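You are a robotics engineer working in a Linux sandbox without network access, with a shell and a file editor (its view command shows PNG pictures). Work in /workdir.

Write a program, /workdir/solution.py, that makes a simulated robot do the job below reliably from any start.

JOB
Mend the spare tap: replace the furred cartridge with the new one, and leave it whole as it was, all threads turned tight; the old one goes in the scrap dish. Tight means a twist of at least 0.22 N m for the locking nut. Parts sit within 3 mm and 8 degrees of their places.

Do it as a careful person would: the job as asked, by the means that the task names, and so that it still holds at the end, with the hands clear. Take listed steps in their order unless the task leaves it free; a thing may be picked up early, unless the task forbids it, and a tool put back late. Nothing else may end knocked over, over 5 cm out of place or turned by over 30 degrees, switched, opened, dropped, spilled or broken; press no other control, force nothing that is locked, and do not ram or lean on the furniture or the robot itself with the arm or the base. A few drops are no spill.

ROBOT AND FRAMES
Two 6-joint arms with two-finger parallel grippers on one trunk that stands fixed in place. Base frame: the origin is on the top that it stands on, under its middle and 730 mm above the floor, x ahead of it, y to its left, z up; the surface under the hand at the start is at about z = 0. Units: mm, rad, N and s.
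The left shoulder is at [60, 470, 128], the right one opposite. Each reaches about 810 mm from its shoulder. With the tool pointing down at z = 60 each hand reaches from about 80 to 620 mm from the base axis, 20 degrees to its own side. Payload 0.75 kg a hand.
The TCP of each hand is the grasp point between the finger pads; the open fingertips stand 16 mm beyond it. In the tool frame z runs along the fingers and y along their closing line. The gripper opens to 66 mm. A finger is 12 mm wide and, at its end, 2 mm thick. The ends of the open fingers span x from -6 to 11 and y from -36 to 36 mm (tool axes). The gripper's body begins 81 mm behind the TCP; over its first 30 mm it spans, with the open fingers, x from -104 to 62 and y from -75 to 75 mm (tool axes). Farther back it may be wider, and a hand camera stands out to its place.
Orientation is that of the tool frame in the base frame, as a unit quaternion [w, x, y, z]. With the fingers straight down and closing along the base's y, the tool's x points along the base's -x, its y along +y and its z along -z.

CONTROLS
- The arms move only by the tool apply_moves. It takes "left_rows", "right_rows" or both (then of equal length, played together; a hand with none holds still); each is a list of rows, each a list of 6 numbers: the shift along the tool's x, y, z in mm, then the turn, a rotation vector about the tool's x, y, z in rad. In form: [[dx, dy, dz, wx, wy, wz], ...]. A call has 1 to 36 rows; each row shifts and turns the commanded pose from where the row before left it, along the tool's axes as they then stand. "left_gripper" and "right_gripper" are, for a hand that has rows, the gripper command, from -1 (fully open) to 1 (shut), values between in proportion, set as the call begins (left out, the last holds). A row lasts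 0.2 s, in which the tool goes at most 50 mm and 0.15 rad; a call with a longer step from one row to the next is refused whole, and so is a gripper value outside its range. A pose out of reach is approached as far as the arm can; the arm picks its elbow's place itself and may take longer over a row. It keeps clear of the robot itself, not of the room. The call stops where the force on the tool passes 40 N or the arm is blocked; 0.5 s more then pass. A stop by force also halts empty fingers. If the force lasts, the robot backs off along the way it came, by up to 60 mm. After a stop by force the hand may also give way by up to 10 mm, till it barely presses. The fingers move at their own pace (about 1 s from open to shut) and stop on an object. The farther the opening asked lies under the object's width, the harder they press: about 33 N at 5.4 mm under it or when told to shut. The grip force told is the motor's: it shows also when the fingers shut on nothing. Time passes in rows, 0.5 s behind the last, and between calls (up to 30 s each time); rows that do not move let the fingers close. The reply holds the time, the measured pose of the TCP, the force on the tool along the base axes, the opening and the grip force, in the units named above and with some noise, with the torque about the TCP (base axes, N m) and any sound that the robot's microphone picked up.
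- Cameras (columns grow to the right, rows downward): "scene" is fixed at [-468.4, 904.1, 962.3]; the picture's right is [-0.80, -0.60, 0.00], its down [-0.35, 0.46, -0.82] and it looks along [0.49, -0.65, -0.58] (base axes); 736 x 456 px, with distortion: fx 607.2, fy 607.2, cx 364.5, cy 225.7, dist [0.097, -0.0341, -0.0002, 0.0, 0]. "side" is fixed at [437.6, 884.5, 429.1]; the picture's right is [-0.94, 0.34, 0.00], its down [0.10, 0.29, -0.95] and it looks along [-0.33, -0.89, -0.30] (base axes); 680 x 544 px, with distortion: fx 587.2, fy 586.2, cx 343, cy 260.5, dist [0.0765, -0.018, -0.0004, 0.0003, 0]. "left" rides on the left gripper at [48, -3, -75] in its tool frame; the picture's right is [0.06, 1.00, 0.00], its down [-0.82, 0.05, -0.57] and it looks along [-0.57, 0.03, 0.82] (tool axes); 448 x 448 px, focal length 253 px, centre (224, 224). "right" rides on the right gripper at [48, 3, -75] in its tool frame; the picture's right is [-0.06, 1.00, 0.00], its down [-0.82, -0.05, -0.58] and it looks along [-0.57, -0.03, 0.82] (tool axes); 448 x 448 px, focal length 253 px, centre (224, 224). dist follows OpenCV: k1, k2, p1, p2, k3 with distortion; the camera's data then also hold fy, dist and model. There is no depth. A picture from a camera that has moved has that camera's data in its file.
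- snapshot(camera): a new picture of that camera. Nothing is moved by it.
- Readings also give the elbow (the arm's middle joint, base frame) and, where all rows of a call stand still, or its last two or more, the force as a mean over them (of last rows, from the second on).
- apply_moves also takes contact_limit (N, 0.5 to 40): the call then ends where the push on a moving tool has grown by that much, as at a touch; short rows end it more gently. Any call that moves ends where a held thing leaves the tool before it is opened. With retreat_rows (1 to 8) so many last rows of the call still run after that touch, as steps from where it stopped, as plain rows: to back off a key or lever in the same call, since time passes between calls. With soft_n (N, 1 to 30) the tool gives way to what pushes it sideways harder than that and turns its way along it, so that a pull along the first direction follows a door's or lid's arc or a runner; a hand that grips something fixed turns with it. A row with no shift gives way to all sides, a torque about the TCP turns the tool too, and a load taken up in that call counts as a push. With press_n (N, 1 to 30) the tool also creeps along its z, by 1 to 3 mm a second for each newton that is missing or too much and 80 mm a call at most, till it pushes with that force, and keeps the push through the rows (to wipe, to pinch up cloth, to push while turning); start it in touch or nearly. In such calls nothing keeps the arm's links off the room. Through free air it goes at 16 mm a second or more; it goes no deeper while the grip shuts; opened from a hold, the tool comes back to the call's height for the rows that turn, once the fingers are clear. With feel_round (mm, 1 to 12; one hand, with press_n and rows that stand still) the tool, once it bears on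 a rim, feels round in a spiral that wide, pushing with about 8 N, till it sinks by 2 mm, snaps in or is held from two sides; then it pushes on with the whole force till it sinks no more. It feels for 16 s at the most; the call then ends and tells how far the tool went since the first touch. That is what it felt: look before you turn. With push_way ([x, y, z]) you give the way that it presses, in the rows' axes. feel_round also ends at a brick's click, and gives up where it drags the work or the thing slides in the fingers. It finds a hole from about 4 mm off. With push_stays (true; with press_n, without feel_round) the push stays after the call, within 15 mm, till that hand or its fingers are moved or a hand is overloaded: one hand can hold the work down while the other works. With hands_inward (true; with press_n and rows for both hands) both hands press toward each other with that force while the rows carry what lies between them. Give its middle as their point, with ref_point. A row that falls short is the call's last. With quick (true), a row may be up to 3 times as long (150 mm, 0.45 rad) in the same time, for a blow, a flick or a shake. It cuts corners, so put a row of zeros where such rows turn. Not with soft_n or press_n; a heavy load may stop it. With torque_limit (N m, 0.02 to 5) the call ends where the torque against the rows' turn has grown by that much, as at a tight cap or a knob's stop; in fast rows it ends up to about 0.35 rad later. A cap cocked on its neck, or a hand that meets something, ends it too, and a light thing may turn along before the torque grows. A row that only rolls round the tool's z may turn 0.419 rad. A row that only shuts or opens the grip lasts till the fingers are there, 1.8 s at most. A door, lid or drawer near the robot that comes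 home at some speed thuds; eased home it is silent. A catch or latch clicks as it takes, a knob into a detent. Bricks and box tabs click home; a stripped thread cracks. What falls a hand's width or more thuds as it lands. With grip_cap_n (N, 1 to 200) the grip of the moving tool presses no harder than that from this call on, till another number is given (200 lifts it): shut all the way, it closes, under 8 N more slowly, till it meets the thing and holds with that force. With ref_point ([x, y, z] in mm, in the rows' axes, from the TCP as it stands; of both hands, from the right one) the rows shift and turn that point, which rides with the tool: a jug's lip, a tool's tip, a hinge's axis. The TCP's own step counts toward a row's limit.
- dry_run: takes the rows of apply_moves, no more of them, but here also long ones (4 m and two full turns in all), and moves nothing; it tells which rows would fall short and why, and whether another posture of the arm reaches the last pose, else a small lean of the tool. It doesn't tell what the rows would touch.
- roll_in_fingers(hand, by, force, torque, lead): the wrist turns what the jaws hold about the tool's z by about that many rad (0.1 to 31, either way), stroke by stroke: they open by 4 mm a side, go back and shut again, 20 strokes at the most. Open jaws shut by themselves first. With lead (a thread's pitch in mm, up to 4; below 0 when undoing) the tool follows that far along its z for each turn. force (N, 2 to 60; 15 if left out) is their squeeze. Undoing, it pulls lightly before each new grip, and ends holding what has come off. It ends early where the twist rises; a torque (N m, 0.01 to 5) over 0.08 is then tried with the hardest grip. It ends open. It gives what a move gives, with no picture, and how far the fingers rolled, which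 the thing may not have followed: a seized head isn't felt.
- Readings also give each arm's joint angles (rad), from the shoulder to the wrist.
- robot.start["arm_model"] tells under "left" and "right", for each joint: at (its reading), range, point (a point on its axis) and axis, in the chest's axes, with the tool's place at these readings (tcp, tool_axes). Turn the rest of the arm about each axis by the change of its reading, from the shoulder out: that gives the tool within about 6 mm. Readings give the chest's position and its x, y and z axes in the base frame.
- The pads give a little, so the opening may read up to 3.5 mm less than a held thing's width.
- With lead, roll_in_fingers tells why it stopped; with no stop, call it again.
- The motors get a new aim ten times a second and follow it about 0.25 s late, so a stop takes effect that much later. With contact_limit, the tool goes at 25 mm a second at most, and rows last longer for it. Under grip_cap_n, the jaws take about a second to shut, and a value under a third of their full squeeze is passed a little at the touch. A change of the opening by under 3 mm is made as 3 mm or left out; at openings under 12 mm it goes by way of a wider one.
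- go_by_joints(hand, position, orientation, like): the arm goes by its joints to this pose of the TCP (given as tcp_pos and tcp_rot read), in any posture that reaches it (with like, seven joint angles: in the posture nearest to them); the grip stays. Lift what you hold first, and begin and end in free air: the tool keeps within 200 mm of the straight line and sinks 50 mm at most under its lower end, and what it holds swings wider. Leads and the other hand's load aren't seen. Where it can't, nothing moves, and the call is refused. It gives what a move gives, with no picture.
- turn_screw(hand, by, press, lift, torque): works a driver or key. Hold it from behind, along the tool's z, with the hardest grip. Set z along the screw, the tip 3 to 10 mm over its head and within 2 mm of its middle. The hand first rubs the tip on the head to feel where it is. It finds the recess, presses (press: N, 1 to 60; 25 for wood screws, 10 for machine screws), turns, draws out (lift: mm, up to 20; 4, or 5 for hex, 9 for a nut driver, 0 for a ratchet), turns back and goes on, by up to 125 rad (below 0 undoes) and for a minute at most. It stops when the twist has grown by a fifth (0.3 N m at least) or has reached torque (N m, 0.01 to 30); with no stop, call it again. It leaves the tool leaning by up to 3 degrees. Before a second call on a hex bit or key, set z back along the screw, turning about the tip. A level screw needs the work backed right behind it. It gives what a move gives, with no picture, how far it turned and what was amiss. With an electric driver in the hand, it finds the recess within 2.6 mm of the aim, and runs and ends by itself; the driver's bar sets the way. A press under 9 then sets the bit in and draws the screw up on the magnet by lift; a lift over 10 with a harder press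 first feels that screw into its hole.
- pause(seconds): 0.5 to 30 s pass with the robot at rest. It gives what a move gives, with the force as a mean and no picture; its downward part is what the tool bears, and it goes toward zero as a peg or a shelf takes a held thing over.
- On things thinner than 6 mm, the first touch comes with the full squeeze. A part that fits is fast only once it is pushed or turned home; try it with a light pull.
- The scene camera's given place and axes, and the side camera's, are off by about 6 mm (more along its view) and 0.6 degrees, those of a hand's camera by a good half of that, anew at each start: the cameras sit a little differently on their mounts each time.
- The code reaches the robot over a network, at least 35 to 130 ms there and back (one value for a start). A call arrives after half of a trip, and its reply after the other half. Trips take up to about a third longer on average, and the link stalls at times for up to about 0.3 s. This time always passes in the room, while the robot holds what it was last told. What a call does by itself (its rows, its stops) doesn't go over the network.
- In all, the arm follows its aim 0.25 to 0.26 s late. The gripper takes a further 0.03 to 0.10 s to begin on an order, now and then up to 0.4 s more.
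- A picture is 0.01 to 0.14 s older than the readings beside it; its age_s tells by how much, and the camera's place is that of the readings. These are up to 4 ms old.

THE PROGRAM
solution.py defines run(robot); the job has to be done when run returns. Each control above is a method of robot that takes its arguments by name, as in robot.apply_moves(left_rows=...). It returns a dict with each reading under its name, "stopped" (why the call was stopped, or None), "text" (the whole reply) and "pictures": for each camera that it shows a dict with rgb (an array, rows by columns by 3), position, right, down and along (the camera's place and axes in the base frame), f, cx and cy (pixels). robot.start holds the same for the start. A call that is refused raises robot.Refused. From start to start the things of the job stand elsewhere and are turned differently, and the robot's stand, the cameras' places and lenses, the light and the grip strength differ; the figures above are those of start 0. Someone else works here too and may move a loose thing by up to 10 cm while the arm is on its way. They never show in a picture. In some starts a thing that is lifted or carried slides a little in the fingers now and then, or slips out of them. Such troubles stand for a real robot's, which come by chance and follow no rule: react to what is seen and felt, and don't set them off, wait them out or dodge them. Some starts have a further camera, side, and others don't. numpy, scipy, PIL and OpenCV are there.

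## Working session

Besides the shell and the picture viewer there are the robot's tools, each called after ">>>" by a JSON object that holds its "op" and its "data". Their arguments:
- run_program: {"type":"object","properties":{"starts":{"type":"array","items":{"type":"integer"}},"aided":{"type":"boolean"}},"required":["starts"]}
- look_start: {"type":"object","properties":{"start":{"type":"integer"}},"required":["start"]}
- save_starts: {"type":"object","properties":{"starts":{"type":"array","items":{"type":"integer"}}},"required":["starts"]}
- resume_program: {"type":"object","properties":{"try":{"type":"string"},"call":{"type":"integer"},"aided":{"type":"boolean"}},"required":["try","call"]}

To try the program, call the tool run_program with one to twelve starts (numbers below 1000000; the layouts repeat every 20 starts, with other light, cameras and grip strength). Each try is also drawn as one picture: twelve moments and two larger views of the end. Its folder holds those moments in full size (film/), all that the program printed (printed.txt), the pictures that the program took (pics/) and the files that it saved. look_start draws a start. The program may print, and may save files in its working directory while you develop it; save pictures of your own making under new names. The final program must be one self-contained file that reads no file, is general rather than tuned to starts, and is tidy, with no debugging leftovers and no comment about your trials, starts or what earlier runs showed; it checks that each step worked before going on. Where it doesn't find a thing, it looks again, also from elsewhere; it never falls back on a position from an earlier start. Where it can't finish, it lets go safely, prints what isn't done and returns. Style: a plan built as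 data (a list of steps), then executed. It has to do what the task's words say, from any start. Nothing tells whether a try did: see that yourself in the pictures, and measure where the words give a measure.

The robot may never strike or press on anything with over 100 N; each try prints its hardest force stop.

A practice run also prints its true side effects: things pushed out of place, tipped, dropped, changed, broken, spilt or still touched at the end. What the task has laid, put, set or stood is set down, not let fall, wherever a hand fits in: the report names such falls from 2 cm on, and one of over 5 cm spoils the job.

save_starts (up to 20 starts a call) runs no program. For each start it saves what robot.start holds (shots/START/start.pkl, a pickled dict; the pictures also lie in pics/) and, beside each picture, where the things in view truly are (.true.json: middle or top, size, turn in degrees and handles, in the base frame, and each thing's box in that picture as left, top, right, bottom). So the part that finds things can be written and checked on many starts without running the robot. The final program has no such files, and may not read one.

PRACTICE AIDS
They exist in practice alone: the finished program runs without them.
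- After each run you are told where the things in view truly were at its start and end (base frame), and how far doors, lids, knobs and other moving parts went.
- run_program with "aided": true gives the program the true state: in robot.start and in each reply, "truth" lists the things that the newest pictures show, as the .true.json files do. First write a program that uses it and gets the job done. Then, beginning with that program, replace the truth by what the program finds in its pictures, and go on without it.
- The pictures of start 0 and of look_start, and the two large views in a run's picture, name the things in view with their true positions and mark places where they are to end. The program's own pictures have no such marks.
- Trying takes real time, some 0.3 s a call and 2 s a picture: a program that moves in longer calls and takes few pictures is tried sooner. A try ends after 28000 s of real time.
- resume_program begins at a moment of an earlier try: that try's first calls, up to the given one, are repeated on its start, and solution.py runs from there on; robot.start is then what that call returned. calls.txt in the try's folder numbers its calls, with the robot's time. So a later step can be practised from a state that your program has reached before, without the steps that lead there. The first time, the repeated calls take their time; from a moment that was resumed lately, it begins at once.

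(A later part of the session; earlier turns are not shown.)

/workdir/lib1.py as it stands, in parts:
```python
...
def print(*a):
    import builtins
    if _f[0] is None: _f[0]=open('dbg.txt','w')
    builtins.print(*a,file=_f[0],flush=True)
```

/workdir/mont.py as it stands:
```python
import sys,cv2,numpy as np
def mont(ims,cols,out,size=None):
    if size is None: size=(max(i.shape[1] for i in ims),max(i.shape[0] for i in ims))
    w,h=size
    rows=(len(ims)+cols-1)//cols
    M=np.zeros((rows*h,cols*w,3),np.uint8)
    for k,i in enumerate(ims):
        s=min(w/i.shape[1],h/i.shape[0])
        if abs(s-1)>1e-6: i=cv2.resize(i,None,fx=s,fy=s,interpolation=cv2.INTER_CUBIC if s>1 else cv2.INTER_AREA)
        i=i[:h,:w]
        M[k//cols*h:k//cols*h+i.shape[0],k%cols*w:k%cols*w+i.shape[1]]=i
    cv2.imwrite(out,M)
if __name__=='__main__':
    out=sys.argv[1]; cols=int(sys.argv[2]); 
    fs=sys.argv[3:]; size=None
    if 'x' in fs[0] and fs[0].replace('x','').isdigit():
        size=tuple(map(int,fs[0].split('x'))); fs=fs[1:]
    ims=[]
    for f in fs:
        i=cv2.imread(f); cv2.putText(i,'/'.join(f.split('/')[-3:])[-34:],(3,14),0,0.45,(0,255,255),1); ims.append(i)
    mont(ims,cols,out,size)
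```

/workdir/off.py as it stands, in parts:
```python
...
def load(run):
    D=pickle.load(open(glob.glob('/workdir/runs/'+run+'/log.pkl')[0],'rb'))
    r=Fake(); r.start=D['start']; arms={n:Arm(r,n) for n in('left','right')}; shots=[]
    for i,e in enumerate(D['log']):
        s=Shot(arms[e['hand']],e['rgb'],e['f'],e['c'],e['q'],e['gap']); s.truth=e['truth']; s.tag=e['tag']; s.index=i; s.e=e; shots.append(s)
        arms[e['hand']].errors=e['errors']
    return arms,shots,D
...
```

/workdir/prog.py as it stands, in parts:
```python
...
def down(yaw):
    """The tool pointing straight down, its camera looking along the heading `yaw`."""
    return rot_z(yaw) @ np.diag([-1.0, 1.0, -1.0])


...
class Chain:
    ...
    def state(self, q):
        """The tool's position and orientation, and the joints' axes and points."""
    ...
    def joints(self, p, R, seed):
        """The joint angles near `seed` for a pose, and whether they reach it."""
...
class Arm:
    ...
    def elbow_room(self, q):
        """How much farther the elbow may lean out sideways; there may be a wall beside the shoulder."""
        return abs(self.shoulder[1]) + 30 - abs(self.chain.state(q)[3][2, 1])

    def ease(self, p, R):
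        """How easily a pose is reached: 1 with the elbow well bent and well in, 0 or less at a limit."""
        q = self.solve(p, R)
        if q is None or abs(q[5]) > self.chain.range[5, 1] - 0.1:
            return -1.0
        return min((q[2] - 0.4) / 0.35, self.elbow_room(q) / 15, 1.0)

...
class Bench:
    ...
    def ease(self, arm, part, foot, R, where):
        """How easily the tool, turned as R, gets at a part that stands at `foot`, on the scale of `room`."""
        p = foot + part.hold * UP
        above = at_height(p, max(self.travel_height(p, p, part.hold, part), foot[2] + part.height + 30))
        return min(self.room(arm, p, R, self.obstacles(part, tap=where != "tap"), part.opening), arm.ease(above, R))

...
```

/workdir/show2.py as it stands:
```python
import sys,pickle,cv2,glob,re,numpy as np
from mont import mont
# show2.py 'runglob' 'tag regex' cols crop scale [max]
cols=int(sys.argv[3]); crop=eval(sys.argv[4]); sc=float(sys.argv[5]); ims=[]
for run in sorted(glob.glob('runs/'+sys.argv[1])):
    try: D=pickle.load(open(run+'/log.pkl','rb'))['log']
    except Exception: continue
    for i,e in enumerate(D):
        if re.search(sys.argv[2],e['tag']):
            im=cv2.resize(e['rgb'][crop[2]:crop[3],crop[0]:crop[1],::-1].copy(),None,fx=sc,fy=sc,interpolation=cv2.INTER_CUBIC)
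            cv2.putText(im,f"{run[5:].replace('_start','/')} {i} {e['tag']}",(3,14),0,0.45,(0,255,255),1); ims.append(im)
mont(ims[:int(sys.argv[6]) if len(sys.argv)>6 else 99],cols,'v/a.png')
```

```bash
cd /workdir && for s in 41; do echo "#### $s"; grep -n -B9 -A6 "^TROUBLE" runs/022_start$s/dbg.txt | cut -c1-200 | head -90; done
```

```text
#### 41
106-shut 44.3 p [247.9  43.5 147. ] F [ 0.3  0.4 -0.3]
107-stroke [247.7  43.4 148.3] 44.3 -0.07
108-shut 44.5 p [247.8  43.  148.1] F [ 2.3 -3.6  0.7]
109-stroke [247.8  42.9 149.2] 44.5 -0.02
110-shut 44.5 p [247.9  42.9 148.9] F [ 1.4  0.6 -0.8]
111-stroke [248.1  43.  149.4] 44.5 0.01
112-pull 7.930191683050452 [-0.9  2.5 -3.1]
113-l t 225.6 n 1 to [247.7  42.9 169.3] e [ 0.2 -0.5  1.4] [-0.2 -0.1 -0. ] F [ 1.8 -3.1 -1.3] gap 44.5
114-STOP stopped in row 6 (left hand): the held thing left the tool; the commanded pose is now the measured one 227.5
115:TROUBLE stopped in row 6 (left hand): the held thing left the tool; the commanded pose is now the measured one [('bring', 1040), ('pick', 1246), ('rise', 1109), ('go', 343), ('step', 329), ('play'
116-bear 0 at [247.5  43.  202.9] F [  6.4 -13.1   5.1] gap 0.0
117-shut 0.0 p [247.4  43.2 202.9] F [  5.2 -10.6   4.6]
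118-l t 232.2 n 1 to [247.4  43.1 203. ] e [ 0.2 -0.3  0.8] [-0.1 -0.   0. ] F [  5.  -10.7   6.3] gap 19.1
119-===== unscrew the locking nut 108
120-l t 237.7 n 1 to [237.   63.5 240. ] e [ 0.7 -1.   0.4] [ 0.2 -0.3  0.2] F [ 4.3 -8.2  4.8] gap 19.1
121-find 25 nut 0.33 [249.1  41.5 123. ]
--
124-ease 1.0
125-ROUTE nut tap -> board left [-0.  0.] [285.2 261.9  15. ] -0.4624044679906268
126-l t 252.0 n 4 to [247.7  42.9 184.9] e [0.4 0.4 1.9] [-0.  -0.1 -0.2] F [ 1.6 -2.7 -0.7] gap 66.1
127-follow 123 122 [-0.2 -0.   0.2]
128-POSE 27 above nut | nut 0.45 [247.2  42.9 127.9] err [-0.9  0.   0.9] yaw 166.2 tilt 0.0/0
129-tap [247.5  42.9  -0.3] [ -0.3   0.  127.9]
130-l t 257.3 n 3 to [247.2  42.9 151.4] e [-0.2 -0.4  0.5] [ 0.1 -0.2  0.1] F [ 1.6 -5.1  1.3] gap 66.1
131-shut 44.3 p [247.2  43.5 150.9] F [ 1.8 -3.   0.3]
132-STOP stopped in row 8 (left hand): the held thing left the tool; the commanded pose is now the measured one 266.0
133:TROUBLE stopped in row 8 (left hand): the held thing left the tool; the commanded pose is now the measured one [('bring', 1040), ('pick', 1241), ('unscrew', 1368), ('roll', 363), ('send', 280)] 12
134-bear 0 at [256.3  58.9 161.4] F [-1.  11.6 -5.3] gap 0.0
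135-l t 272.0 n 1 to [273.   69.6 203. ] e [ 1.2  3.6 -1.1] [ 1.  -0.  -0.2] F [ 3.2 -4.4  1.5] gap 19.1
136-===== unscrew the locking nut 129
137-ease 1.0
138-ROUTE nut tap -> board left [-0.  0.] [285.2 261.9  15. ] -0.26770598863651646
139-l t 282.4 n 4 to [247.2  42.9 184.9] e [1.2 0.6 1. ] [-0.  -0.1  0.2] F [ 1.2 -1.5 -0.4] gap 63.9
--
213-rib -26 258.0 312
214-POSE 39 left new cartridge | new cartridge 0.51 [248.1  42.7 112.1] err [0.2 0.8 1.1] yaw -0.4 tilt 0.0/0
215-sits (array([0.9, 0.5, 1.1]), np.float64(-1.0))
216-===== screw the locking nut on tight 225
217-ease 1.0
218-ROUTE nut board -> tap left [-0.  0.] [247.2  42.2 123. ] 1.1118350636945658
219-r t 463.7 n 1 to [ 310. -390.  300.] e [0.7 2.3 1. ] [-1.1 -0.3 -0.1] F [-0.9 -0.1 -2.4] gap 49.3
220-l t 471.8 n 3 to [283.9 260.5  72. ] e [-0.2 -0.2  0.2] [ 0. -0. -0.] F [-3.5  4.1 -2.9] gap 63.7
221-POSE 40 above nut | nut 0.06 [289.8 253.5  15. ] err [ 39.2 -71.3   0. ] yaw 110.2 tilt 0.0/0
222:TROUBLE the nut is not where it was [('bring', 1040), ('pick', 1233), ('sight_part', 1208)] 231
223-bear 0 at [284.2 260.6  71.9] F [-3.5  2.7 -3.2] gap 63.7
224-l t 477.8 n 1 to [284.2 260.5 145. ] e [ 0.5 -1.8 -1.1] [ 0.2  0.3 -0.4] F [-0.3 -0.1 -1.8] gap 63.7
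225-===== screw the locking nut on tight 234
226-l t 480.6 n 1 to [266.3 275.1 240. ] e [ 0.2 -4.  -0.6] [-0.   0.3 -0.7] F [-0.6  3.2 -3.1] gap 63.7
227-find 41 nut 0.73 [250.2 325.   15. ]
228-l t 487.9 n 2 to [250.2 325.   72. ] e [ 1.4  0.9 -0.3] [ 0.2  0.2 -0.2] F [ 1.9 -4.5  0.2] gap 63.7
229-POSE 42 inspect nut | nut 0.68 [250.8 325.3  15. ] err [0.3 0.5 0. ] yaw 110.2 tilt 0.0/0
230:TROUBLE the nut is out of reach [('bring', 1038), ('route', 935)] 240
231-bear 0 at [249.  324.   72.4] F [ 1.1 -1.1 -3.1] gap 63.7
232-l t 496.5 n 1 to [249.  324.1 145. ] e [ 0.9 -2.  -2.4] [ 0.2  0.7 -0. ] F [ 0.9 -0.8  1.6] gap 63.7
233-===== screw the locking nut on tight 243
234:TROUBLE the nut is out of reach [('bring', 1038), ('route', 935)] 243
235-bear 0 at [247.9 326.2 147.2] F [-0.7 -1.6  2.3] gap 63.7
236-===== screw the locking nut on tight 245
237:TROUBLE the nut is out of reach [('bring', 1038), ('route', 935)] 245
238-bear 0 at [247.9 326.2 147.1] F [0.  0.4 0.5] gap 63.7
239-===== screw the locking nut on tight 247
240:TROUBLE the nut is out of reach [('bring', 1038), ('route', 935)] 247
241-bear 0 at [247.9 326.2 147. ] F [-1.   0.8  1.1] gap 63.7
242-===== take the hands away 249
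243-l t 512.8 n 1 to [310. 390. 300.] e [ 4.3 -6.8  5.8] [ 0.3 -1.3 -0.4] F [ 3.  -0.5  0.4] gap 63.7
244-r t 514.2 n 1 to [ 310. -390.  300.] e [ 0.2 -0.7  0.3] [-0.  -0.1 -0.1] F [-1.6 -1.  -2.9] gap 49.3
```

```bash
cd /workdir && sed -n '120,132p' runs/022_start41/calls.txt | cut -c1-420; sed -n '100,110p' runs/022_start41/calls.txt | cut -c1-300
```

```text
120 254.5 s apply_moves
121 255.9 s apply_moves
122 257.3 s apply_moves
123 259.9 s apply_moves
124 261.7 s apply_moves
125 263.5 s apply_moves
126 266.0 s apply_moves
127 266.8 s apply_moves
128 269.4 s apply_moves
129 272.0 s apply_moves
130 274.3 s apply_moves
131 278.3 s apply_moves
132 279.6 s apply_moves
100 217.2 s apply_moves
101 221.7 s apply_moves
102 223.4 s apply_moves
103 225.6 s apply_moves
104 227.5 s apply_moves
105 228.2 s apply_moves
106 229.2 s apply_moves
107 230.8 s apply_moves
108 232.2 s apply_moves
109 237.7 s apply_moves
110 237.8 s snapshot
```

```bash
cd /workdir && python3 show2.py '022_start4[47]' 'new cartridge' 5 '(100,348,60,260)' 1.15 20
```

```text
(no output)
```

View /workdir/v/a.png

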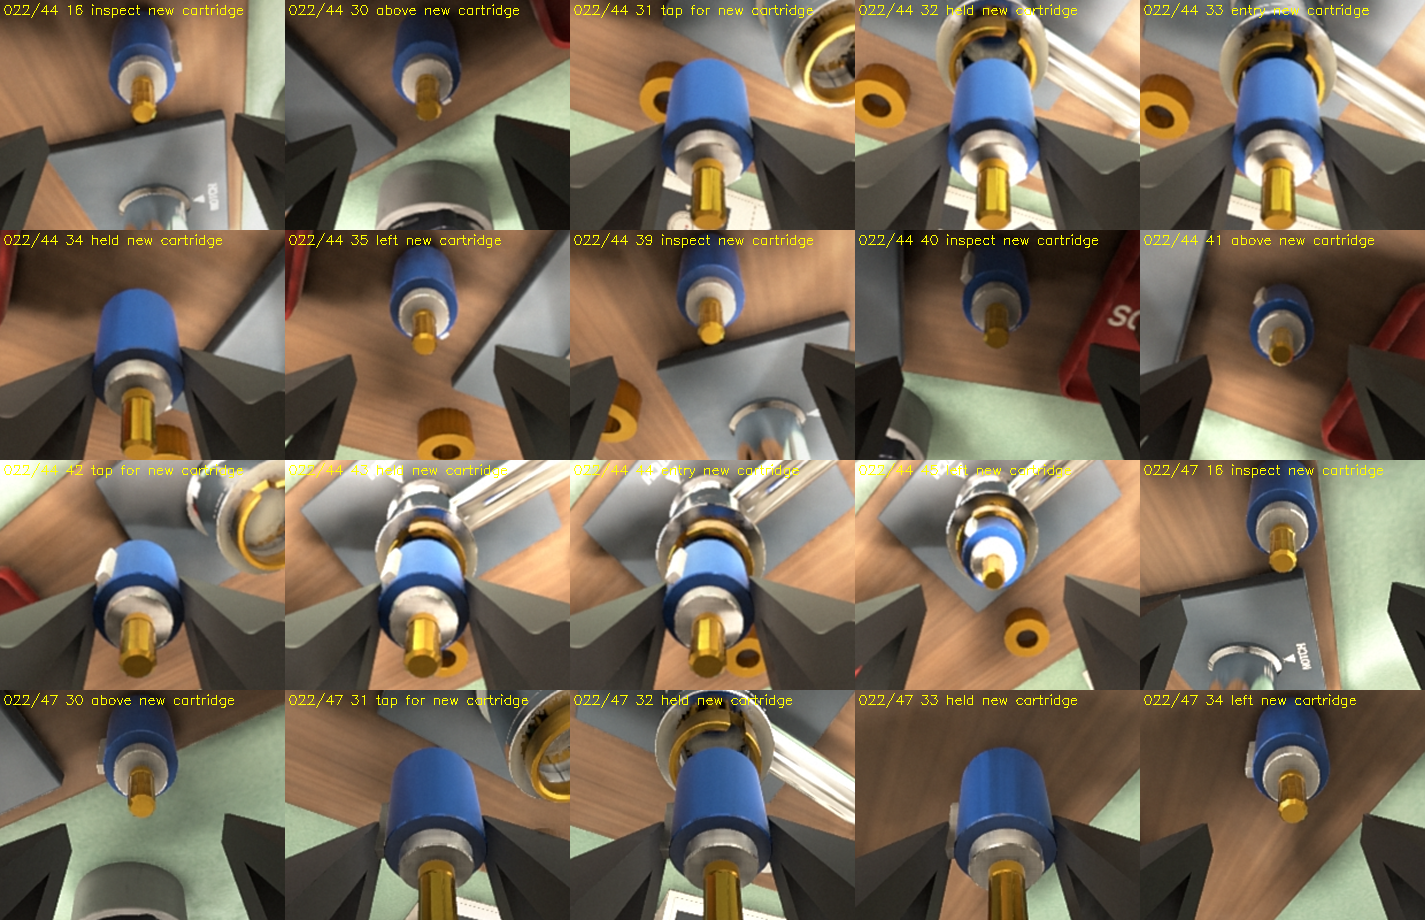

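```bash
cd /workdir && for s in 40 41 42 43 44 45 46 47 49 50 51; do echo "# $s"; grep -A1 "^rib" runs/022_start$s/dbg.txt | grep -v "^--" | awk '/^rib/{r=$2" "$3" "$4; next} /^POSE/{printf "%s %s r[%s] ", $2,$3,r; for(i=1;i<=NF;i++) if($i=="yaw") printf "yaw %s | ", $(i+1)}'; echo; done
```

```text
# 40
16 inspect r[13 239.0 289] yaw 0.8 | 30 above r[-11 252.0 301] yaw 1.2 | 32 held r[-11 518.0 661] yaw 1.6 | 34 left r[-13 258.0 299] yaw -0.2 | 36 tap r[-29 162.0 207] yaw 119.1 | 
# 41
16 inspect r[63 18.0 57] yaw -146.5 | 17 inspect r[-22 270.0 336] yaw 0.2 | 35 above r[-24 281.0 337] yaw 0.7 | 37 held r[-24 590.0 794] yaw 0.8 | 39 left r[-26 258.0 312] yaw -0.4 | 
# 42
16 inspect r[40 63.0 234] yaw 177.8 | 17 inspect r[-14 287.0 305] yaw 0.5 | 31 above r[-25 140.0 145] yaw 6.3 | 33 held r[-35 271.0 311] yaw 2.5 | 35 left r[-32 108.0 123] yaw 7.3 | 37 tap r[-31 180.0 240] yaw 121.4 | 
# 43
16 inspect r[69 8.0 35] yaw -152.3 | 17 inspect r[-26 243.0 317] yaw -0.2 | 31 above r[-33 257.0 302] yaw -1.4 | 33 held r[-28 545.0 739] yaw 1.6 | 35 left r[-30 252.0 295] yaw -0.8 | 37 tap r[-33 182.0 210] yaw -0.4 | 
# 44
16 inspect r[41 86.0 212] yaw 118.4 | 30 above r[70 9.0 28] yaw 118.4 | 32 held r[70 10.0 18] yaw 118.9 | 34 held r[70 7.0 17] yaw 118.1 | 35 left r[-63 14.0 54] yaw 117.9 | 39 inspect r[58 28.0 83] yaw 117.9 | 40 inspect r[45 152.0 181] yaw -3.8 | 41 above r[30 99.0 117] yaw -8.1 | 43 held r[43 188.0 212] yaw -0.1 | 45 left r[32 90.0 109] yaw -10.1 | 53 tap r[-32 125.0 162] yaw 139.2 | 
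# 45
16 inspect r[-72 7.0 21] yaw 103.5 | 17 inspect r[59 53.0 87] yaw -14.5 | 31 above r[-13 275.0 353] yaw -0.3 | 33 held r[-27 616.0 796] yaw 0.6 | 35 left r[-29 258.0 302] yaw -0.4 | 37 tap r[-21 220.0 248] yaw 0.6 | 
# 46
16 inspect r[-64 11.0 58] yaw 92.2 | 17 inspect r[68 15.0 42] yaw -11.9 | 18 inspect r[-42 199.0 229] yaw 0.0 | 32 above r[2 134.0 161] yaw -0.7 | 34 held r[2 330.0 467] yaw -0.4 | 36 held r[3 342.0 473] yaw 0.6 | 37 left r[0 124.0 156] yaw 0.1 | 40 inspect r[65 14.0 54] yaw 0.1 | 41 inspect r[75 0.0 18] yaw 0.1 | 42 inspect r[38 236.0 263] yaw 0.4 | 43 above r[2 119.0 153] yaw 0.3 | 45 held r[-4 328.0 450] yaw 0.7 | 47 left r[-5 113.0 139] yaw 0.6 | 54 tap r[30 162.0 234] yaw -151.1 | 
# 47
16 inspect r[50 72.0 148] yaw -121.8 | 30 above r[-60 17.0 75] yaw -121.8 | 32 held r[60 83.0 159] yaw -31.5 | 33 held r[72 9.0 28] yaw -32.3 | 34 left r[-67 7.0 38] yaw -32.2 | 38 inspect r[-29 306.0 347] yaw -1.6 | 39 above r[-28 295.0 338] yaw -1.5 | 41 held r[-28 664.0 836] yaw -0.8 | 43 left r[-27 298.0 337] yaw -0.6 | 45 tap r[-28 168.0 196] yaw 0.0 | 
# 49
16 inspect r[62 46.0 69] yaw 0.7 | 30 above r[-29 249.0 313] yaw 0.2 | 32 held r[-26 579.0 772] yaw 1.3 | 34 left r[-27 245.0 306] yaw 0.0 | 36 tap r[-30 165.0 194] yaw 0.3 | 
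# 50
16 inspect r[56 55.0 103] yaw -29.1 | 31 above r[49 112.0 160] yaw -13.2 | 33 held r[45 344.0 383] yaw -0.7 | 35 left r[44 157.0 188] yaw -2.9 | 37 tap r[28 209.0 243] yaw -178.0 | 
# 51
16 inspect r[-62 30.0 68] yaw 12.2 | 30 above r[1 137.0 154] yaw 1.3 | 32 held r[11 318.0 448] yaw 0.6 | 34 left r[15 132.0 147] yaw 3.3 | 36 tap r[-30 168.0 227] yaw 115.4 | 
```

```bash
cd /workdir && cat r2.py | head -40; cat > t1.py <<'E'
from off import *
arms,shots,D=load('022_start41')
a=arms['left']; print(a.chain.range)
a.q=shots[-1].q if shots[-1].arm is a else [s for s in shots if s.arm is a][-1].q
for p in ([250,325,38.5],[250,325,72],[250,325,150],[200,325,38],[150,325,38],[100,300,38],[150,400,25]):
    p=np.array(p,float)
    for yaw in (0,90):
        q,ok=a.chain.joints(p,down(radians(yaw)),a.q)
        print(p,yaw,ok,np.round(q,2).tolist(),round(a.ease(p,down(radians(yaw))),2),round(a.elbow_room(q)))
print(D['tap'],D['board'])
E
python3 t1.py
```

```text
from off import *
import json
E=[]
prog.dbg=lambda *a: E.append(a[1]) if a[0]=='ease' else None
arms,shots,D=load('019_start7')
r=Fake(); r.start=D['start']
for st in range(20):
    T={}
    for f in glob.glob(f'shots/{st}/**/*.true.json',recursive=True): T.update(things(json.load(open(f))))
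    j=Job(r); tap=np.r_[T['dome cover']['centre'][:2],0.]; j.survey=Survey(tap); j.survey.board=tap+[50,10,0]; j.arms.sort(key=lambda a:norm(a.shoulder[:2]-tap[:2]))
    j.dish=at_height(T['scrap dish']['centre'],radians(T['scrap dish']['yaw'])); n=j.parts['new cartridge']; n.foot=at_height(T['new cartridge']['centre'],15); n.R=rot_z(radians(T['new cartridge']['yaw']+90)); n.where='board'
    out=[]
    for text,act,args in PLAN[3:-1]:
        p=j.parts[args[0]]; goal=args[1]
        if p.where=='tap': p.foot=j.on_axis(p.seat)
        try: arm,g,stop,foot,yaw=j.route(p,goal)
        except Trouble as e: out.append('FAIL'); break
        out.append(f"{arm.name[0]}{np.degrees(heading(-g[:,0])):.0f}/{np.degrees(np.arccos(-g[2,2])):.0f}"+('RELAY' if stop!=goal else '')+(str((foot-tap).round()[:2].astype(int).tolist()) if goal=='board' else ''))
        out[-1]+='(%.1f)'%E[-1]
        p.where,p.foot,p.R=goal,foot,rot_z(yaw)
    print(st,tap[:2],' '.join(out))
[[-3.1  3.1]
 [-1.8  1.2]
 [ 0.   3.1]
 [-3.1  3.1]
 [-1.8  2.2]
 [-3.1  3.1]]
[250.  325.   38.5] 0 True [0.65, -0.16, 2.44, 0.0, 0.86, 0.65] 1.0 37
[250.  325.   38.5] 90 True [0.65, -0.16, 2.44, 0.0, 0.86, 2.22] 1.0 37
[250. 325.  72.] 0 True [0.65, -0.24, 2.38, 0.0, 1.0, 0.65] 1.0 22
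[250. 325.  72.] 90 True [0.65, -0.24, 2.38, 0.0, 1.0, 2.22] 1.0 22
[250. 325. 150.] 0 True [0.65, -0.36, 2.2, 0.0, 1.3, 0.65] -0.02 0
[250. 325. 150.] 90 True [0.65, -0.36, 2.2, 0.0, 1.3, 2.22] -0.03 0
[200. 325.  38.] 0 True [0.8, -0.28, 2.56, 0.0, 0.86, 0.8] 0.71 11
[200. 325.  38.] 90 True [0.8, -0.28, 2.56, 0.0, 0.86, 2.37] 0.71 11
[150. 325.  38.] 0 True [1.01, -0.4, 2.65, 0.0, 0.89, 1.01] -1.52 -22
[150. 325.  38.] 90 True [1.02, -0.4, 2.65, 0.0, 0.88, 2.58] -1.52 -22
[100. 300.  38.] 0 True [1.34, -0.38, 2.64, 0.0, 0.88, 1.34] -1.72 -25
[100. 300.  38.] 90 True [1.34, -0.38, 2.64, 0.0, 0.88, 2.91] -1.73 -25
[150. 400.  25.] 0 True [0.66, -0.61, 2.84, 0.0, 0.91, 0.66] -3.08 -46
[150. 400.  25.] 90 True [0.66, -0.61, 2.84, 0.0, 0.91, 2.23] -3.09 -46
[248.1  42.8  -0. ] [298.5  51.8  -0. ]
```

```bash
cd /workdir && python3 - <<'E'
import json,glob,cv2,numpy as np
from mont import mont
ims=[]
for d in sorted(glob.glob('runs/022_start*')):
    fs=sorted(glob.glob(d+'/pics/*scene*.json'))
    if fs:
        j=json.load(open(fs[0])); print(d[-2:],j.get('position'),len(glob.glob(d+'/pics/000*side*.png')),end=' | ')
    f=sorted(glob.glob(d+'/film/*.png'))[5]
    ims.append(cv2.resize(cv2.imread(f),(440,290)))
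mont(ims,3,'v/a.png')
for s in range(20):
    fs=glob.glob(f'shots/{s}/**/*scene*.json',recursive=True); fs=[f for f in fs if 'true' not in f]
    print(s,json.load(open(fs[0])).get('position'),end=' ')
E
```

```text
40 [-17.1, 718.7, 847.0] 1 | 41 [-434.5, 807.6, 1031.5] 1 | 42 [-199.5, 813.5, 742.2] 1 | 43 [-130.0, 610.0, 947.7] 1 | 44 [-326.0, -426.5, 807.6] 1 | 45 [-589.3, 853.4, 822.7] 1 | 46 [-274.9, -470.5, 791.1] 1 | 47 [-322.9, -404.8, 818.6] 1 | 48 [-211.4, -307.7, 948.3] 1 | 49 [-313.2, -438.7, 750.5] 1 | 50 [-329.7, 615.5, 775.9] 1 | 51 [-105.7, 716.4, 827.8] 1 | 0 [-468.4, 904.1, 962.3] 1 [-252.5, 647.4, 771.1] 2 [-95.7, 763.1, 850.4] 3 [-278.7, -413.5, 795.5] 4 [-451.0, 968.0, 849.7] 5 [16.0, 642.8, 908.7] 6 [-517.0, 941.2, 878.9] 7 [-152.3, 684.8, 896.4] 8 [-91.7, -458.1, 897.7] 9 [-143.6, 560.5, 909.2] 10 [-254.2, -487.1, 878.9] 11 [-111.8, -409.2, 905.5] 12 [-193.3, 670.3, 911.7] 13 [-373.5, -457.7, 713.6] 14 [-319.9, 808.5, 1228.7] 15 [-358.6, 844.8, 1070.9] 16 [-145.0, -391.0, 931.8] 17 [-361.8, -462.7, 734.6] 18 [-192.8, -453.1, 857.1] 19 [-343.0, -471.1, 804.9] 
```

View /workdir/v/a.png

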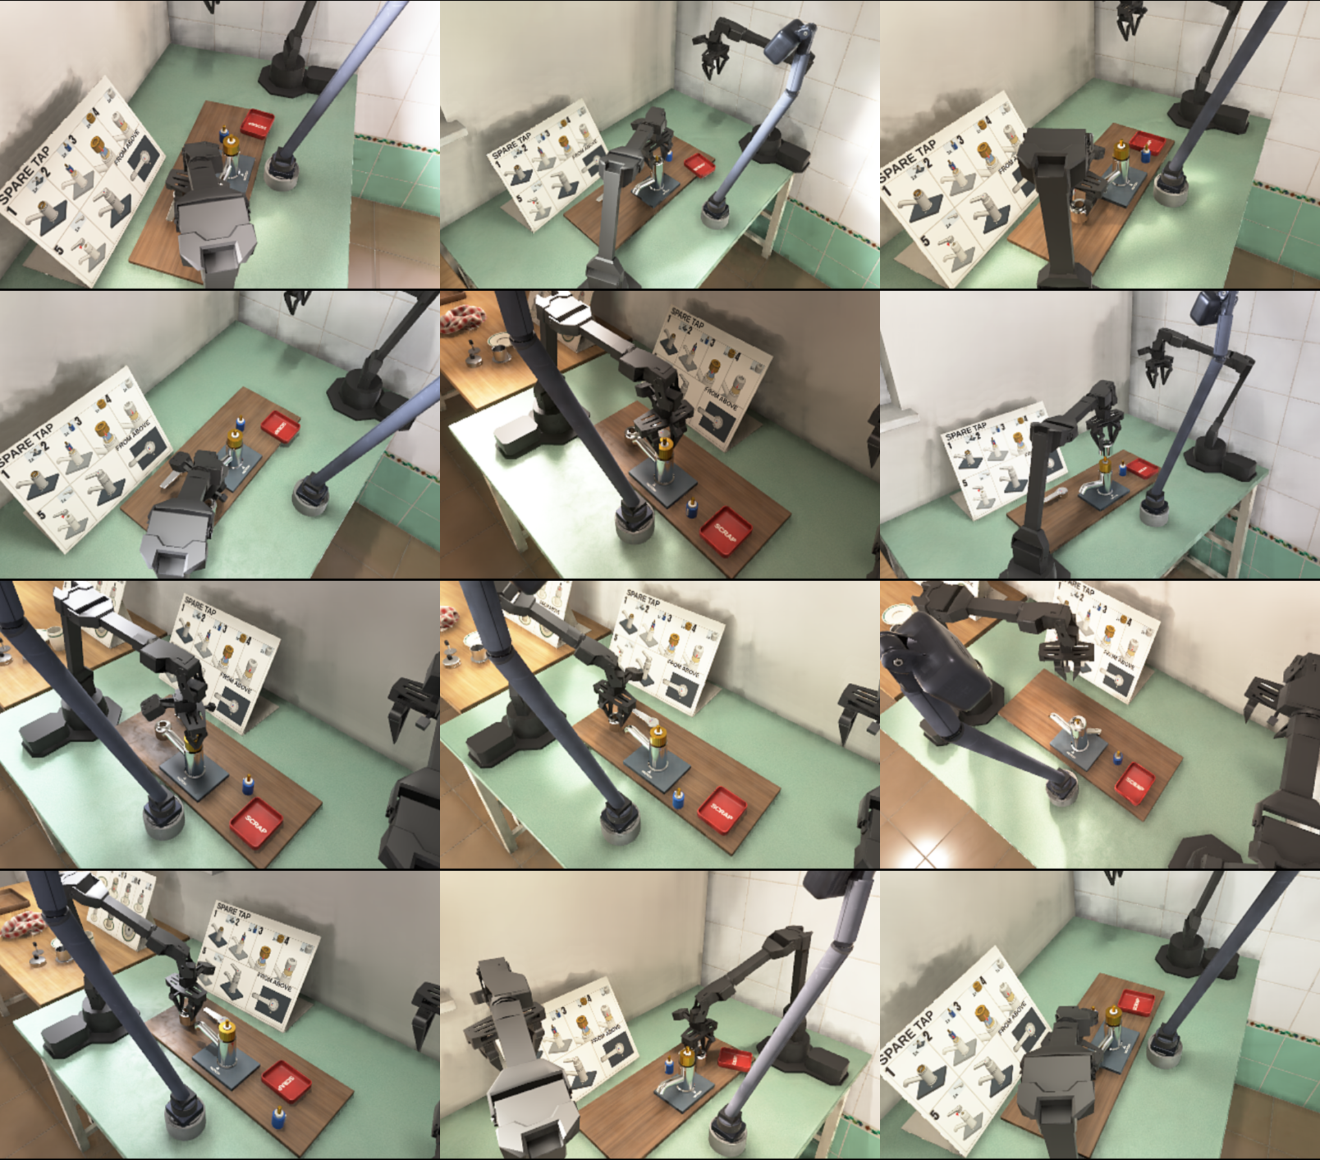

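```bash
cd /workdir && for s in 40 41 42 43 44 45 46 47 49 50 51; do echo "# $s"; awk '/^=====/{t=$2" "$3" "$4} /^lower/{l=l" "$2":"$0; gsub(/lower [0-9]+ /,"",l)} /^(lower)/{n=split($0,a,/[][]/); split(a[2],b," "); s=s" "b[3]} /^STIR/{s=s" STIR"} /^short/{s=s" S="$2} /^sits/{print "   "t":"s"  "$0; s=""} /^=====/{s=""}' runs/022_start$s/dbg.txt | sed 's/np.float64//; s/array//' | cut -c1-210; done
```

```text
# 40
   fit the new: -2.2 -0.7 -0.1 0.9 S=0.8  sits (([ 1.1,  1.8, -0.2]), (-1.2))
   screw the locking: -0.6 1.4 -1.5 2.2 S=0.7  sits (([ 1. , -0.8, -1. ]), (0.0))
   press the dome: 0.4 1.2 1.4 1. 0.4 1.4 S=1.4  sits (([ 0.5, -0.5, -0.5]), (0.0))
   press the lever: -0.4 -0.1 0.9 S=1.0  sits (([ 0.7, -0.7, -1.1]), (0.7))
# 41
   fit the new: -4.9 -4.7 -2.7 2.2 S=2.2  sits (([0.9, 0.5, 1.1]), (-1.0))
# 42
   fit the new: 2.8 0.8 1. 2.6 S=1.5  sits (([ 0.8,  1. , -0.1]), (4.3))
   screw the locking: -0.4 -0.1 0.1 0.3 S=0.3  sits (([ 0.1,  0. , -0.9]), (0.0))
   press the dome: 0.8 -0.5 -0.4 0.5 -0.6 1.1 S=1.1  sits (([ 0.4, -0.7, -0.8]), (0.0))
   press the lever: -0.4 0.3 0.7 S=0.7  sits (([ 0.6,  0.5, -0.4]), (0.0))
# 43
   fit the new: -1.2 0.3 -1. 1.7 S=1.5  sits (([1. , 0.4, 0.7]), (-2.0))
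   screw the locking: 1.6 4.2 8.9 S=15.2 STIR 0.7 2.2 S=0.8  sits (([-2.1, -0.6, -0.9]), (0.0))
   press the dome: 0.1 2.1 -0.7 0.6 1.7 2.1 S=2.1  sits (([0.9, 0.4, 0.1]), (0.0))
   press the lever: 0.5 2. 0.9 S=0.8  sits (([-0.8, -0.2,  0.4]), (0.5))
# 44
   fit the new: -2.6 -0. -0.9 0.8 S=0.6  sits (([1.2, 0.2, 1.1]), (-10.0))
   screw the locking: -0.4 -2.1 -1.6 3.3 S=2.5  sits (([-0.6,  1. , -0.9]), (0.0))
   press the dome: -0.3 -1.1 -0.6 -1.9 -0.3 1.6 S=1.3  sits (([ 0.6, -0.7, -0.2]), (0.0))
   press the lever: 0.6 2.7 1.7 S=1.4  sits (([ 0.8, -0.8, -1.1]), (-0.1))
# 45
   fit the new: 0.2 -0.1 -0.6 1.8 S=1.8  sits (([1.1, 1.1, 0.2]), (-0.6))
   screw the locking: 0.2 0.1 -0.7 0.5 S=-0.3  sits (([ 0. , -0.2, -1.1]), (0.0))
   press the dome: 0.6 0.5 1.7 0.1 0.5 1.3 S=1.1  sits (([ 0.3,  0.3, -0.4]), (0.0))
   press the lever: 0.1 0.8 1.4 S=1.2  sits (([ 0.4,  0.3, -0.6]), (-0.8))
# 46
   fit the new: 3.6 6.3 S=18.4 STIR 5.1 S=19.8 STIR 3.1 4.1 3.6 4.1 S=4.0 STIR 3.8 S=3.1  sits (([ 0.8, -0.1, -0.9]), (-1.2))
   screw the locking: -0.7 0.6 1.5 3.7 S=3.0  sits (([ 1. , -0.9, -1.3]), (0.0))
   press the dome: -0.4 0.2 1.8 1. 1.1 2. S=1.8  sits (([ 0.6, -0.4, -0.3]), (0.0))
   press the lever: -1.7 0.8 0.5 S=0.3  sits (([ 0.3, -0.6, -1. ]), (0.1))
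# 47
   fit the new: 4.2 4.9 S=13.2 STIR -2.2 -0.2 S=-0.4  sits (([-0. ,  1. , -0.4]), (0.5))
   screw the locking: 0. 0.2 -0.8 -0. S=0.1  sits (([ 0.3, -0.9, -1.4]), (0.0))
   press the dome: 0.2 1. 1.5 1.1 0.3 1.6 S=1.5  sits (([ 0.5,  0.4, -0.1]), (0.0))
   press the lever: 0.3 0.5 1.9 S=1.9  sits (([-0.7,  0.4,  0.5]), (-0.6))
# 49
   fit the new: -0.8 -1.2 0.3 1.3 S=1.2  sits (([ 0.5,  0.9, -0.2]), (-1.0))
   screw the locking: 1.3 0.9 -0. 3.3 S=3.3  sits (([-0.4, -0.9, -0.8]), (0.0))
   press the dome: 0.4 1.5 0.4 1.3 0.1 1.4 S=1.3  sits (([ 0.3,  0.4, -0.4]), (0.0))
   press the lever: -0.6 -0.3 1.3 S=1.3  sits (([-0.5,  0.3, -0.6]), (-0.2))
# 50
   fit the new: 0.2 -0.4 0.1 2.1 S=2.1  sits (([0.7, 0.2, 0.5]), (-2.0))
   screw the locking: 0.5 1.1 0.8 1.3 S=-0.2  sits (([ 0.2,  0. , -0.9]), (0.0))
   press the dome: 0.1 0.1 0.6 -1.3 -0.3 1.9 S=1.9  sits (([ 0.7, -0.4,  0. ]), (0.0))
   press the lever: 0.6 -0.7 1.5 S=1.5  sits (([0.8, 0.4, 0. ]), (-0.1))
# 51
   fit the new: -0.1 -0.1 0. 1.5 S=1.5  sits (([ 0.5,  0.1, -0. ]), (3.2))
   screw the locking: 0.1 0.5 -0.1 0.6 S=0.6  sits (([ 1.1, -1.4, -0.8]), (0.0))
   press the dome: 0.4 2.1 2.3 2.2 1. 2.5 S=2.4  sits (([ 0.9, -1.1, -0.1]), (0.0))
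   press the lever: 0.1 0.3 0.8 S=0.6  sits (([ 0.6, -0.2, -0.3]), (0.2))
```

```bash
cd /workdir && python3 - <<'E'
import pickle,glob,numpy as np
np.set_printoptions(precision=1,suppress=True,linewidth=200)
for d in sorted(glob.glob('runs/022_start*')):
    S=pickle.load(open(d+'/log.pkl','rb'))['steps']
    for h in('left','right'):
        L=np.array([s['lag'][:,1] for s in S if s['hand']==h])*1e3
        print(d[-2:],h[0],len(L),'min',L.min(0),'end',L[-1],'max',L.max(0))
E
```

```text
40 l 117 min [-1.1 13.5  4.8 -2.7  1.9  1.9] end [ 3.  17.   8.   2.7  2.9  3.4] max [ 3.5 17.6  8.7  2.7  5.   3.8]
40 r 51 min [  1.   12.8 -10.4   1.   -3.    0.7] end [ 1.6 14.4 -2.3  1.8  1.2  1.8] max [ 3.5 16.4  8.   3.8  3.5  3.1]
41 l 81 min [ 1.  14.1  5.5 -0.7  0.7  1.2] end [ 2.5 14.7 10.5  1.   3.9  2.7] max [ 3.5 18.  10.5  2.1  4.7  3.5]
41 r 52 min [ 1.8 10.8 -2.   1.   2.5 -0.7] end [ 2.5 12.6  3.7  2.7  3.   2. ] max [ 3.6 16.   7.7  4.   5.4  2.2]
42 l 111 min [-2.1 14.3  3.8 -3.   0.8  1. ] end [ 1.8 17.8  8.9  3.6  3.3  1.7] max [ 3.5 19.   9.   3.6  3.5  3.4]
42 r 53 min [ 0.4 13.4  6.8  1.   0.1 -0.1] end [ 2.2 16.8  7.8  3.5  2.   4. ] max [ 3.5 18.8 19.9  6.   4.6  4.5]
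43 l 118 min [ 0.  14.1  4.8 -1.6  1.5 -0.2] end [ 2.9 18.   7.8  3.6  4.   2.4] max [ 3.5 19.3  9.8  3.6  4.8  3.1]
43 r 49 min [ 1.  14.4  7.5  1.   3.3 -0.4] end [ 1.7 18.3  9.   1.1  5.   1.6] max [ 4.  19.3 18.5  3.9 10.1  2.1]
44 l 110 min [-1.8 13.5  4.9 -1.5  2.3  0.9] end [ 1.  16.5  7.7  4.7  4.7  1.9] max [ 3.5 19.1  8.   4.7  5.3  4.3]
44 r 121 min [-0.1 14.  -3.4 -0.9 -2.8 -0.2] end [ 1.3 19.5  2.1  0.2  1.2  2.8] max [ 3.5 19.7  9.3  3.8  4.5  4.1]
45 l 116 min [-0.9 14.9  1.9 -1.9  1.8  0.1] end [ 1.5 18.2  6.5  7.5  3.7  1.7] max [ 3.5 18.4  8.2  8.2  5.1  2.4]
45 r 46 min [ 0.9 13.8  5.1  0.8  2.8  0.2] end [ 1.9 17.   6.6  0.9  5.3  1.6] max [ 3.5 18.   8.   3.8  6.4  3. ]
46 l 106 min [-0.5 14.7  4.8 -1.8  0.4  1.1] end [ 1.9 18.   7.7  3.6  3.3  4.4] max [ 3.6 18.   7.8  3.7  3.8  4.4]
46 r 129 min [  1.3  12.6 -11.4  -0.2  -3.2  -0.8] end [ 1.7 20.9  2.3  2.7  0.6  0.5] max [ 3.6 20.9  7.7  4.1  3.5  2.1]
47 l 110 min [-0.4 13.6  5.2 -2.5  2.3 -0.5] end [ 2.1 16.4  5.9  6.9  3.1  1.2] max [ 3.5 16.9  8.   7.   4.   2.7]
47 r 64 min [ 0.3 12.6 -1.1 -0.2  0.2 -0.6] end [ 1.1 16.3  3.7 -0.   1.6  2.3] max [ 3.5 16.3  7.9  3.5  4.7  3.4]
48 l 60 min [-0.9 14.1  4.6 -1.9  0.5  1.6] end [-0.3 15.   4.7  2.   0.5  5.1] max [ 3.5 17.9  8.1  2.1  3.5  5.7]
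48 r 30 min [-1.8  5.2 -8.9  1.   1.6  0. ] end [-1.8  9.2 -3.2  1.4  1.6  0.6] max [ 3.5 16.   8.4  5.5  9.9  4.5]
49 l 115 min [ 1.2 14.8  4.8 -1.4  0.8  1.6] end [ 2.  16.1  6.5  7.9  2.7  3.4] max [ 3.7 17.4  8.1  8.   3.5  4.1]
49 r 42 min [ 0.9 13.7  2.3 -0.1  1.5  0.8] end [ 1.9 19.4  6.3  1.   2.5  1.4] max [ 3.5 19.5  8.6  3.4  3.5  2.2]
50 l 11 min [ 1.9 13.7 -2.5  1.   3.3  1.7] end [ 2.  13.9 -2.5  1.9  5.   2.6] max [ 3.5 16.2  7.8  2.6  5.8  2.6]
50 r 153 min [ 1.5 15.1  5.4  0.8  2.3  0.5] end [ 2.1 15.3  8.5  2.7  4.6  2.7] max [ 3.5 17.4  8.7  4.3  4.8  4. ]
51 l 124 min [-0.9 14.3  4.2 -1.6  0.1  0.9] end [ 2.5 18.2  5.2  4.6  0.7  4. ] max [ 3.5 18.7  7.9  4.6  3.5  4.9]
51 r 31 min [ 1.4 15.3  3.1 -1.3  3.4  0.3] end [ 1.5 18.2  4.4 -1.3  4.7  0.3] max [ 3.5 20.6  7.7  3.5  5.1  2.4]
```

```bash
cd /workdir && cat > an20.py <<'E'
from off import *
np.set_printoptions(precision=1,suppress=True,linewidth=200)
for s in range(40,52):
    arms,shots,D=load(f'022_start{s}')
    for h in('left','right'):
        S=[e for e in D['steps'] if e['hand']==h and e['learn']]
        a=arms[h]; out=[]
        for j in (1,2,4):
            X=[];y=[]
            for e in S:
                if not e['way'][j]: continue
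                p,R,ax,pt=a.chain.state(e['goal'])
                lev=lambda c: np.cross(ax[j],c-pt[j])[2]/400
                X.append([e['way'][j],lev(pt[3 if j==1 else 4] if j<4 else p),lev(pt[4]) if j==1 else 0,1]); y.append((e['aim'][j]-e['q'][j]+e['bias'][j])*1e3)
            X=np.array(X); y=np.array(y)
            if len(y)<40: continue
            def fit(X):
                w=np.ones(len(y))
                for _ in range(8):
                    c=np.linalg.lstsq(X*w[:,None],y*w,rcond=None)[0]; r=y-X@c; w=1/np.sqrt(1+(r/1.5)**2)
                return c,r
            c0,r0=fit(X[:,[0,3]]); c,r=fit(X[:,[0,2 if j==1 else 1]]); c2,r2=fit(X)
            f=lambda r:'%.1f'%np.percentile(abs(r),80)
            out.append(f"j{j} {c0} {f(r0)} | {c} {f(r)} | {f(r2)}")
        if out: print(s,h[0],'   '.join(out))
E
python3 an20.py
```

```text
40 l j1 [16.9 -3.7] 5.4 | [16.8  3.8] 5.4 | 4.8   j2 [ 8.2 -4.8] 5.6 | [8.1 6.7] 5.8 | 5.7   j4 [4.2 3.3] 4.9 | [2.2 0.7] 6.9 | 4.8
40 r j1 [14.7 -4.9] 9.1 | [14.8  4.7] 8.1 | 5.9   j2 [-1.7 -0.3] 7.1 | [-1.7  0.5] 7.0 | 7.0   j4 [ 1.6 -3.5] 5.2 | [ 1.  39.4] 5.5 | 5.4
41 l j1 [17.4 -6.6] 5.9 | [17.   6.1] 5.3 | 5.5   j2 [ 9. -4.] 6.8 | [9.  5.2] 7.2 | 6.9   j4 [7. 6.] 15.5 | [ 3.5 13. ] 24.0 | 16.7
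41 r j1 [14.7 -5.2] 9.3 | [14.4  4.7] 7.4 | 7.3   j2 [3.4 0.7] 6.2 | [ 3.4 -1. ] 6.2 | 6.2   j4 [3.2 0.7] 4.8 | [2.9 2.6] 4.1 | 4.5
42 l j1 [18.5 -6.1] 8.5 | [18.7  5.9] 6.8 | 5.1   j2 [ 6.7 -2.9] 7.2 | [6.6 3.9] 7.4 | 7.0   j4 [3.2 1.9] 3.8 | [  2.9 -19. ] 3.9 | 3.7
42 r j1 [ 19.5 -12.6] 12.1 | [18.4 12.1] 10.4 | 5.9   j2 [5.2 4.9] 10.0 | [ 5.4 -7. ] 9.9 | 9.2   j4 [ 3.1 -4.9] 7.0 | [1.3 0.4] 10.2 | 7.2
43 l j1 [19.3 -8.2] 8.0 | [19.1  7.4] 8.1 | 8.7   j2 [ 7.7 -1.2] 7.5 | [7.7 1.7] 7.6 | 7.7   j4 [3.9 1.1] 4.8 | [  4.2 -55.5] 4.5 | 4.5
43 r j1 [ 18.4 -12.3] 7.9 | [18.5  9.8] 6.1 | 4.8   j2 [7.9 3.4] 8.9 | [ 7.9 -4.6] 8.9 | 8.4
44 l j1 [16.8 -2.9] 9.7 | [17.1  3.2] 8.8 | 7.3   j2 [ 5.8 -2.3] 5.5 | [5.8 3.2] 5.6 | 5.6   j4 [ 3.4 -0. ] 3.9 | [ 3.4 -2.9] 4.0 | 4.1
44 r j1 [19.2 -3.6] 9.0 | [19.1  3.1] 8.5 | 8.5   j2 [ 4.7 -7.2] 13.9 | [ 4.8 10.1] 13.8 | 14.1   j4 [2.8 1.3] 7.0 | [ 2.2 23.9] 7.9 | 7.1
45 l j1 [18.7 -5.1] 6.0 | [18.6  4.8] 6.0 | 5.1   j2 [ 6.1 -1.8] 6.4 | [6.1 2.4] 6.5 | 6.5   j4 [4.3 0.1] 3.5 | [  4.4 -21.2] 3.6 | 3.6
46 l j1 [17.9 -5.2] 4.8 | [17.9  5.2] 4.4 | 4.4   j2 [ 7.8 -4.7] 4.7 | [7.5 6.6] 4.5 | 4.1   j4 [3.1 2.3] 3.9 | [ 2.8 -5.6] 4.5 | 3.9
46 r j1 [ 21.1 -11.9] 9.6 | [20.  10.5] 7.6 | 7.3   j2 [2.1 5.1] 10.9 | [ 2.3 -7.1] 11.0 | 10.7   j4 [ 0.1 -6.2] 8.5 | [ -3.5 105. ] 11.5 | 8.6
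47 l j1 [16.5 -4.6] 6.7 | [16.7  4.7] 6.0 | 4.0   j2 [ 5.7 -3. ] 6.1 | [5.6 4. ] 6.4 | 5.3   j4 [ 2.9 -0.3] 3.9 | [ 2.8 -3.2] 3.8 | 3.9
47 r j1 [15.4 -1.6] 8.5 | [15.6  2. ] 7.5 | 7.1   j2 [ 5.5 -9.8] 10.8 | [ 5.2 13.7] 10.9 | 11.1   j4 [4.  4.8] 7.8 | [  3.6 -43. ] 8.2 | 8.0
48 l j1 [14.3 -3.4] 6.7 | [14.8  3.9] 6.4 | 6.5   j2 [  8.3 -11.6] 12.0 | [ 8.3 15.5] 12.0 | 12.3   j4 [1.9 8.5] 6.6 | [   3.9 -218.7] 9.6 | 7.1
49 l j1 [17.4 -4.7] 6.6 | [17.3  4.5] 5.9 | 5.6   j2 [ 6.5 -4.3] 6.0 | [6.4 5.8] 6.4 | 5.8   j4 [1.8 0.8] 3.0 | [ 1.8 10.9] 3.0 | 3.0
50 r j1 [ 16.7 -13.8] 9.3 | [16.8 13.7] 8.1 | 8.4   j2 [8.5 8. ] 8.5 | [  8.6 -10.9] 8.6 | 8.4   j4 [ 4.1 -5. ] 8.9 | [  5.1 -85.6] 10.9 | 8.4
51 l j1 [17.4 -4.8] 5.5 | [17.4  4.4] 5.0 | 4.9   j2 [ 6.8 -3.1] 5.7 | [6.8 4.3] 5.9 | 5.7   j4 [ 1.1 -0.1] 4.4 | [1.1 2.3] 4.4 | 4.4
```

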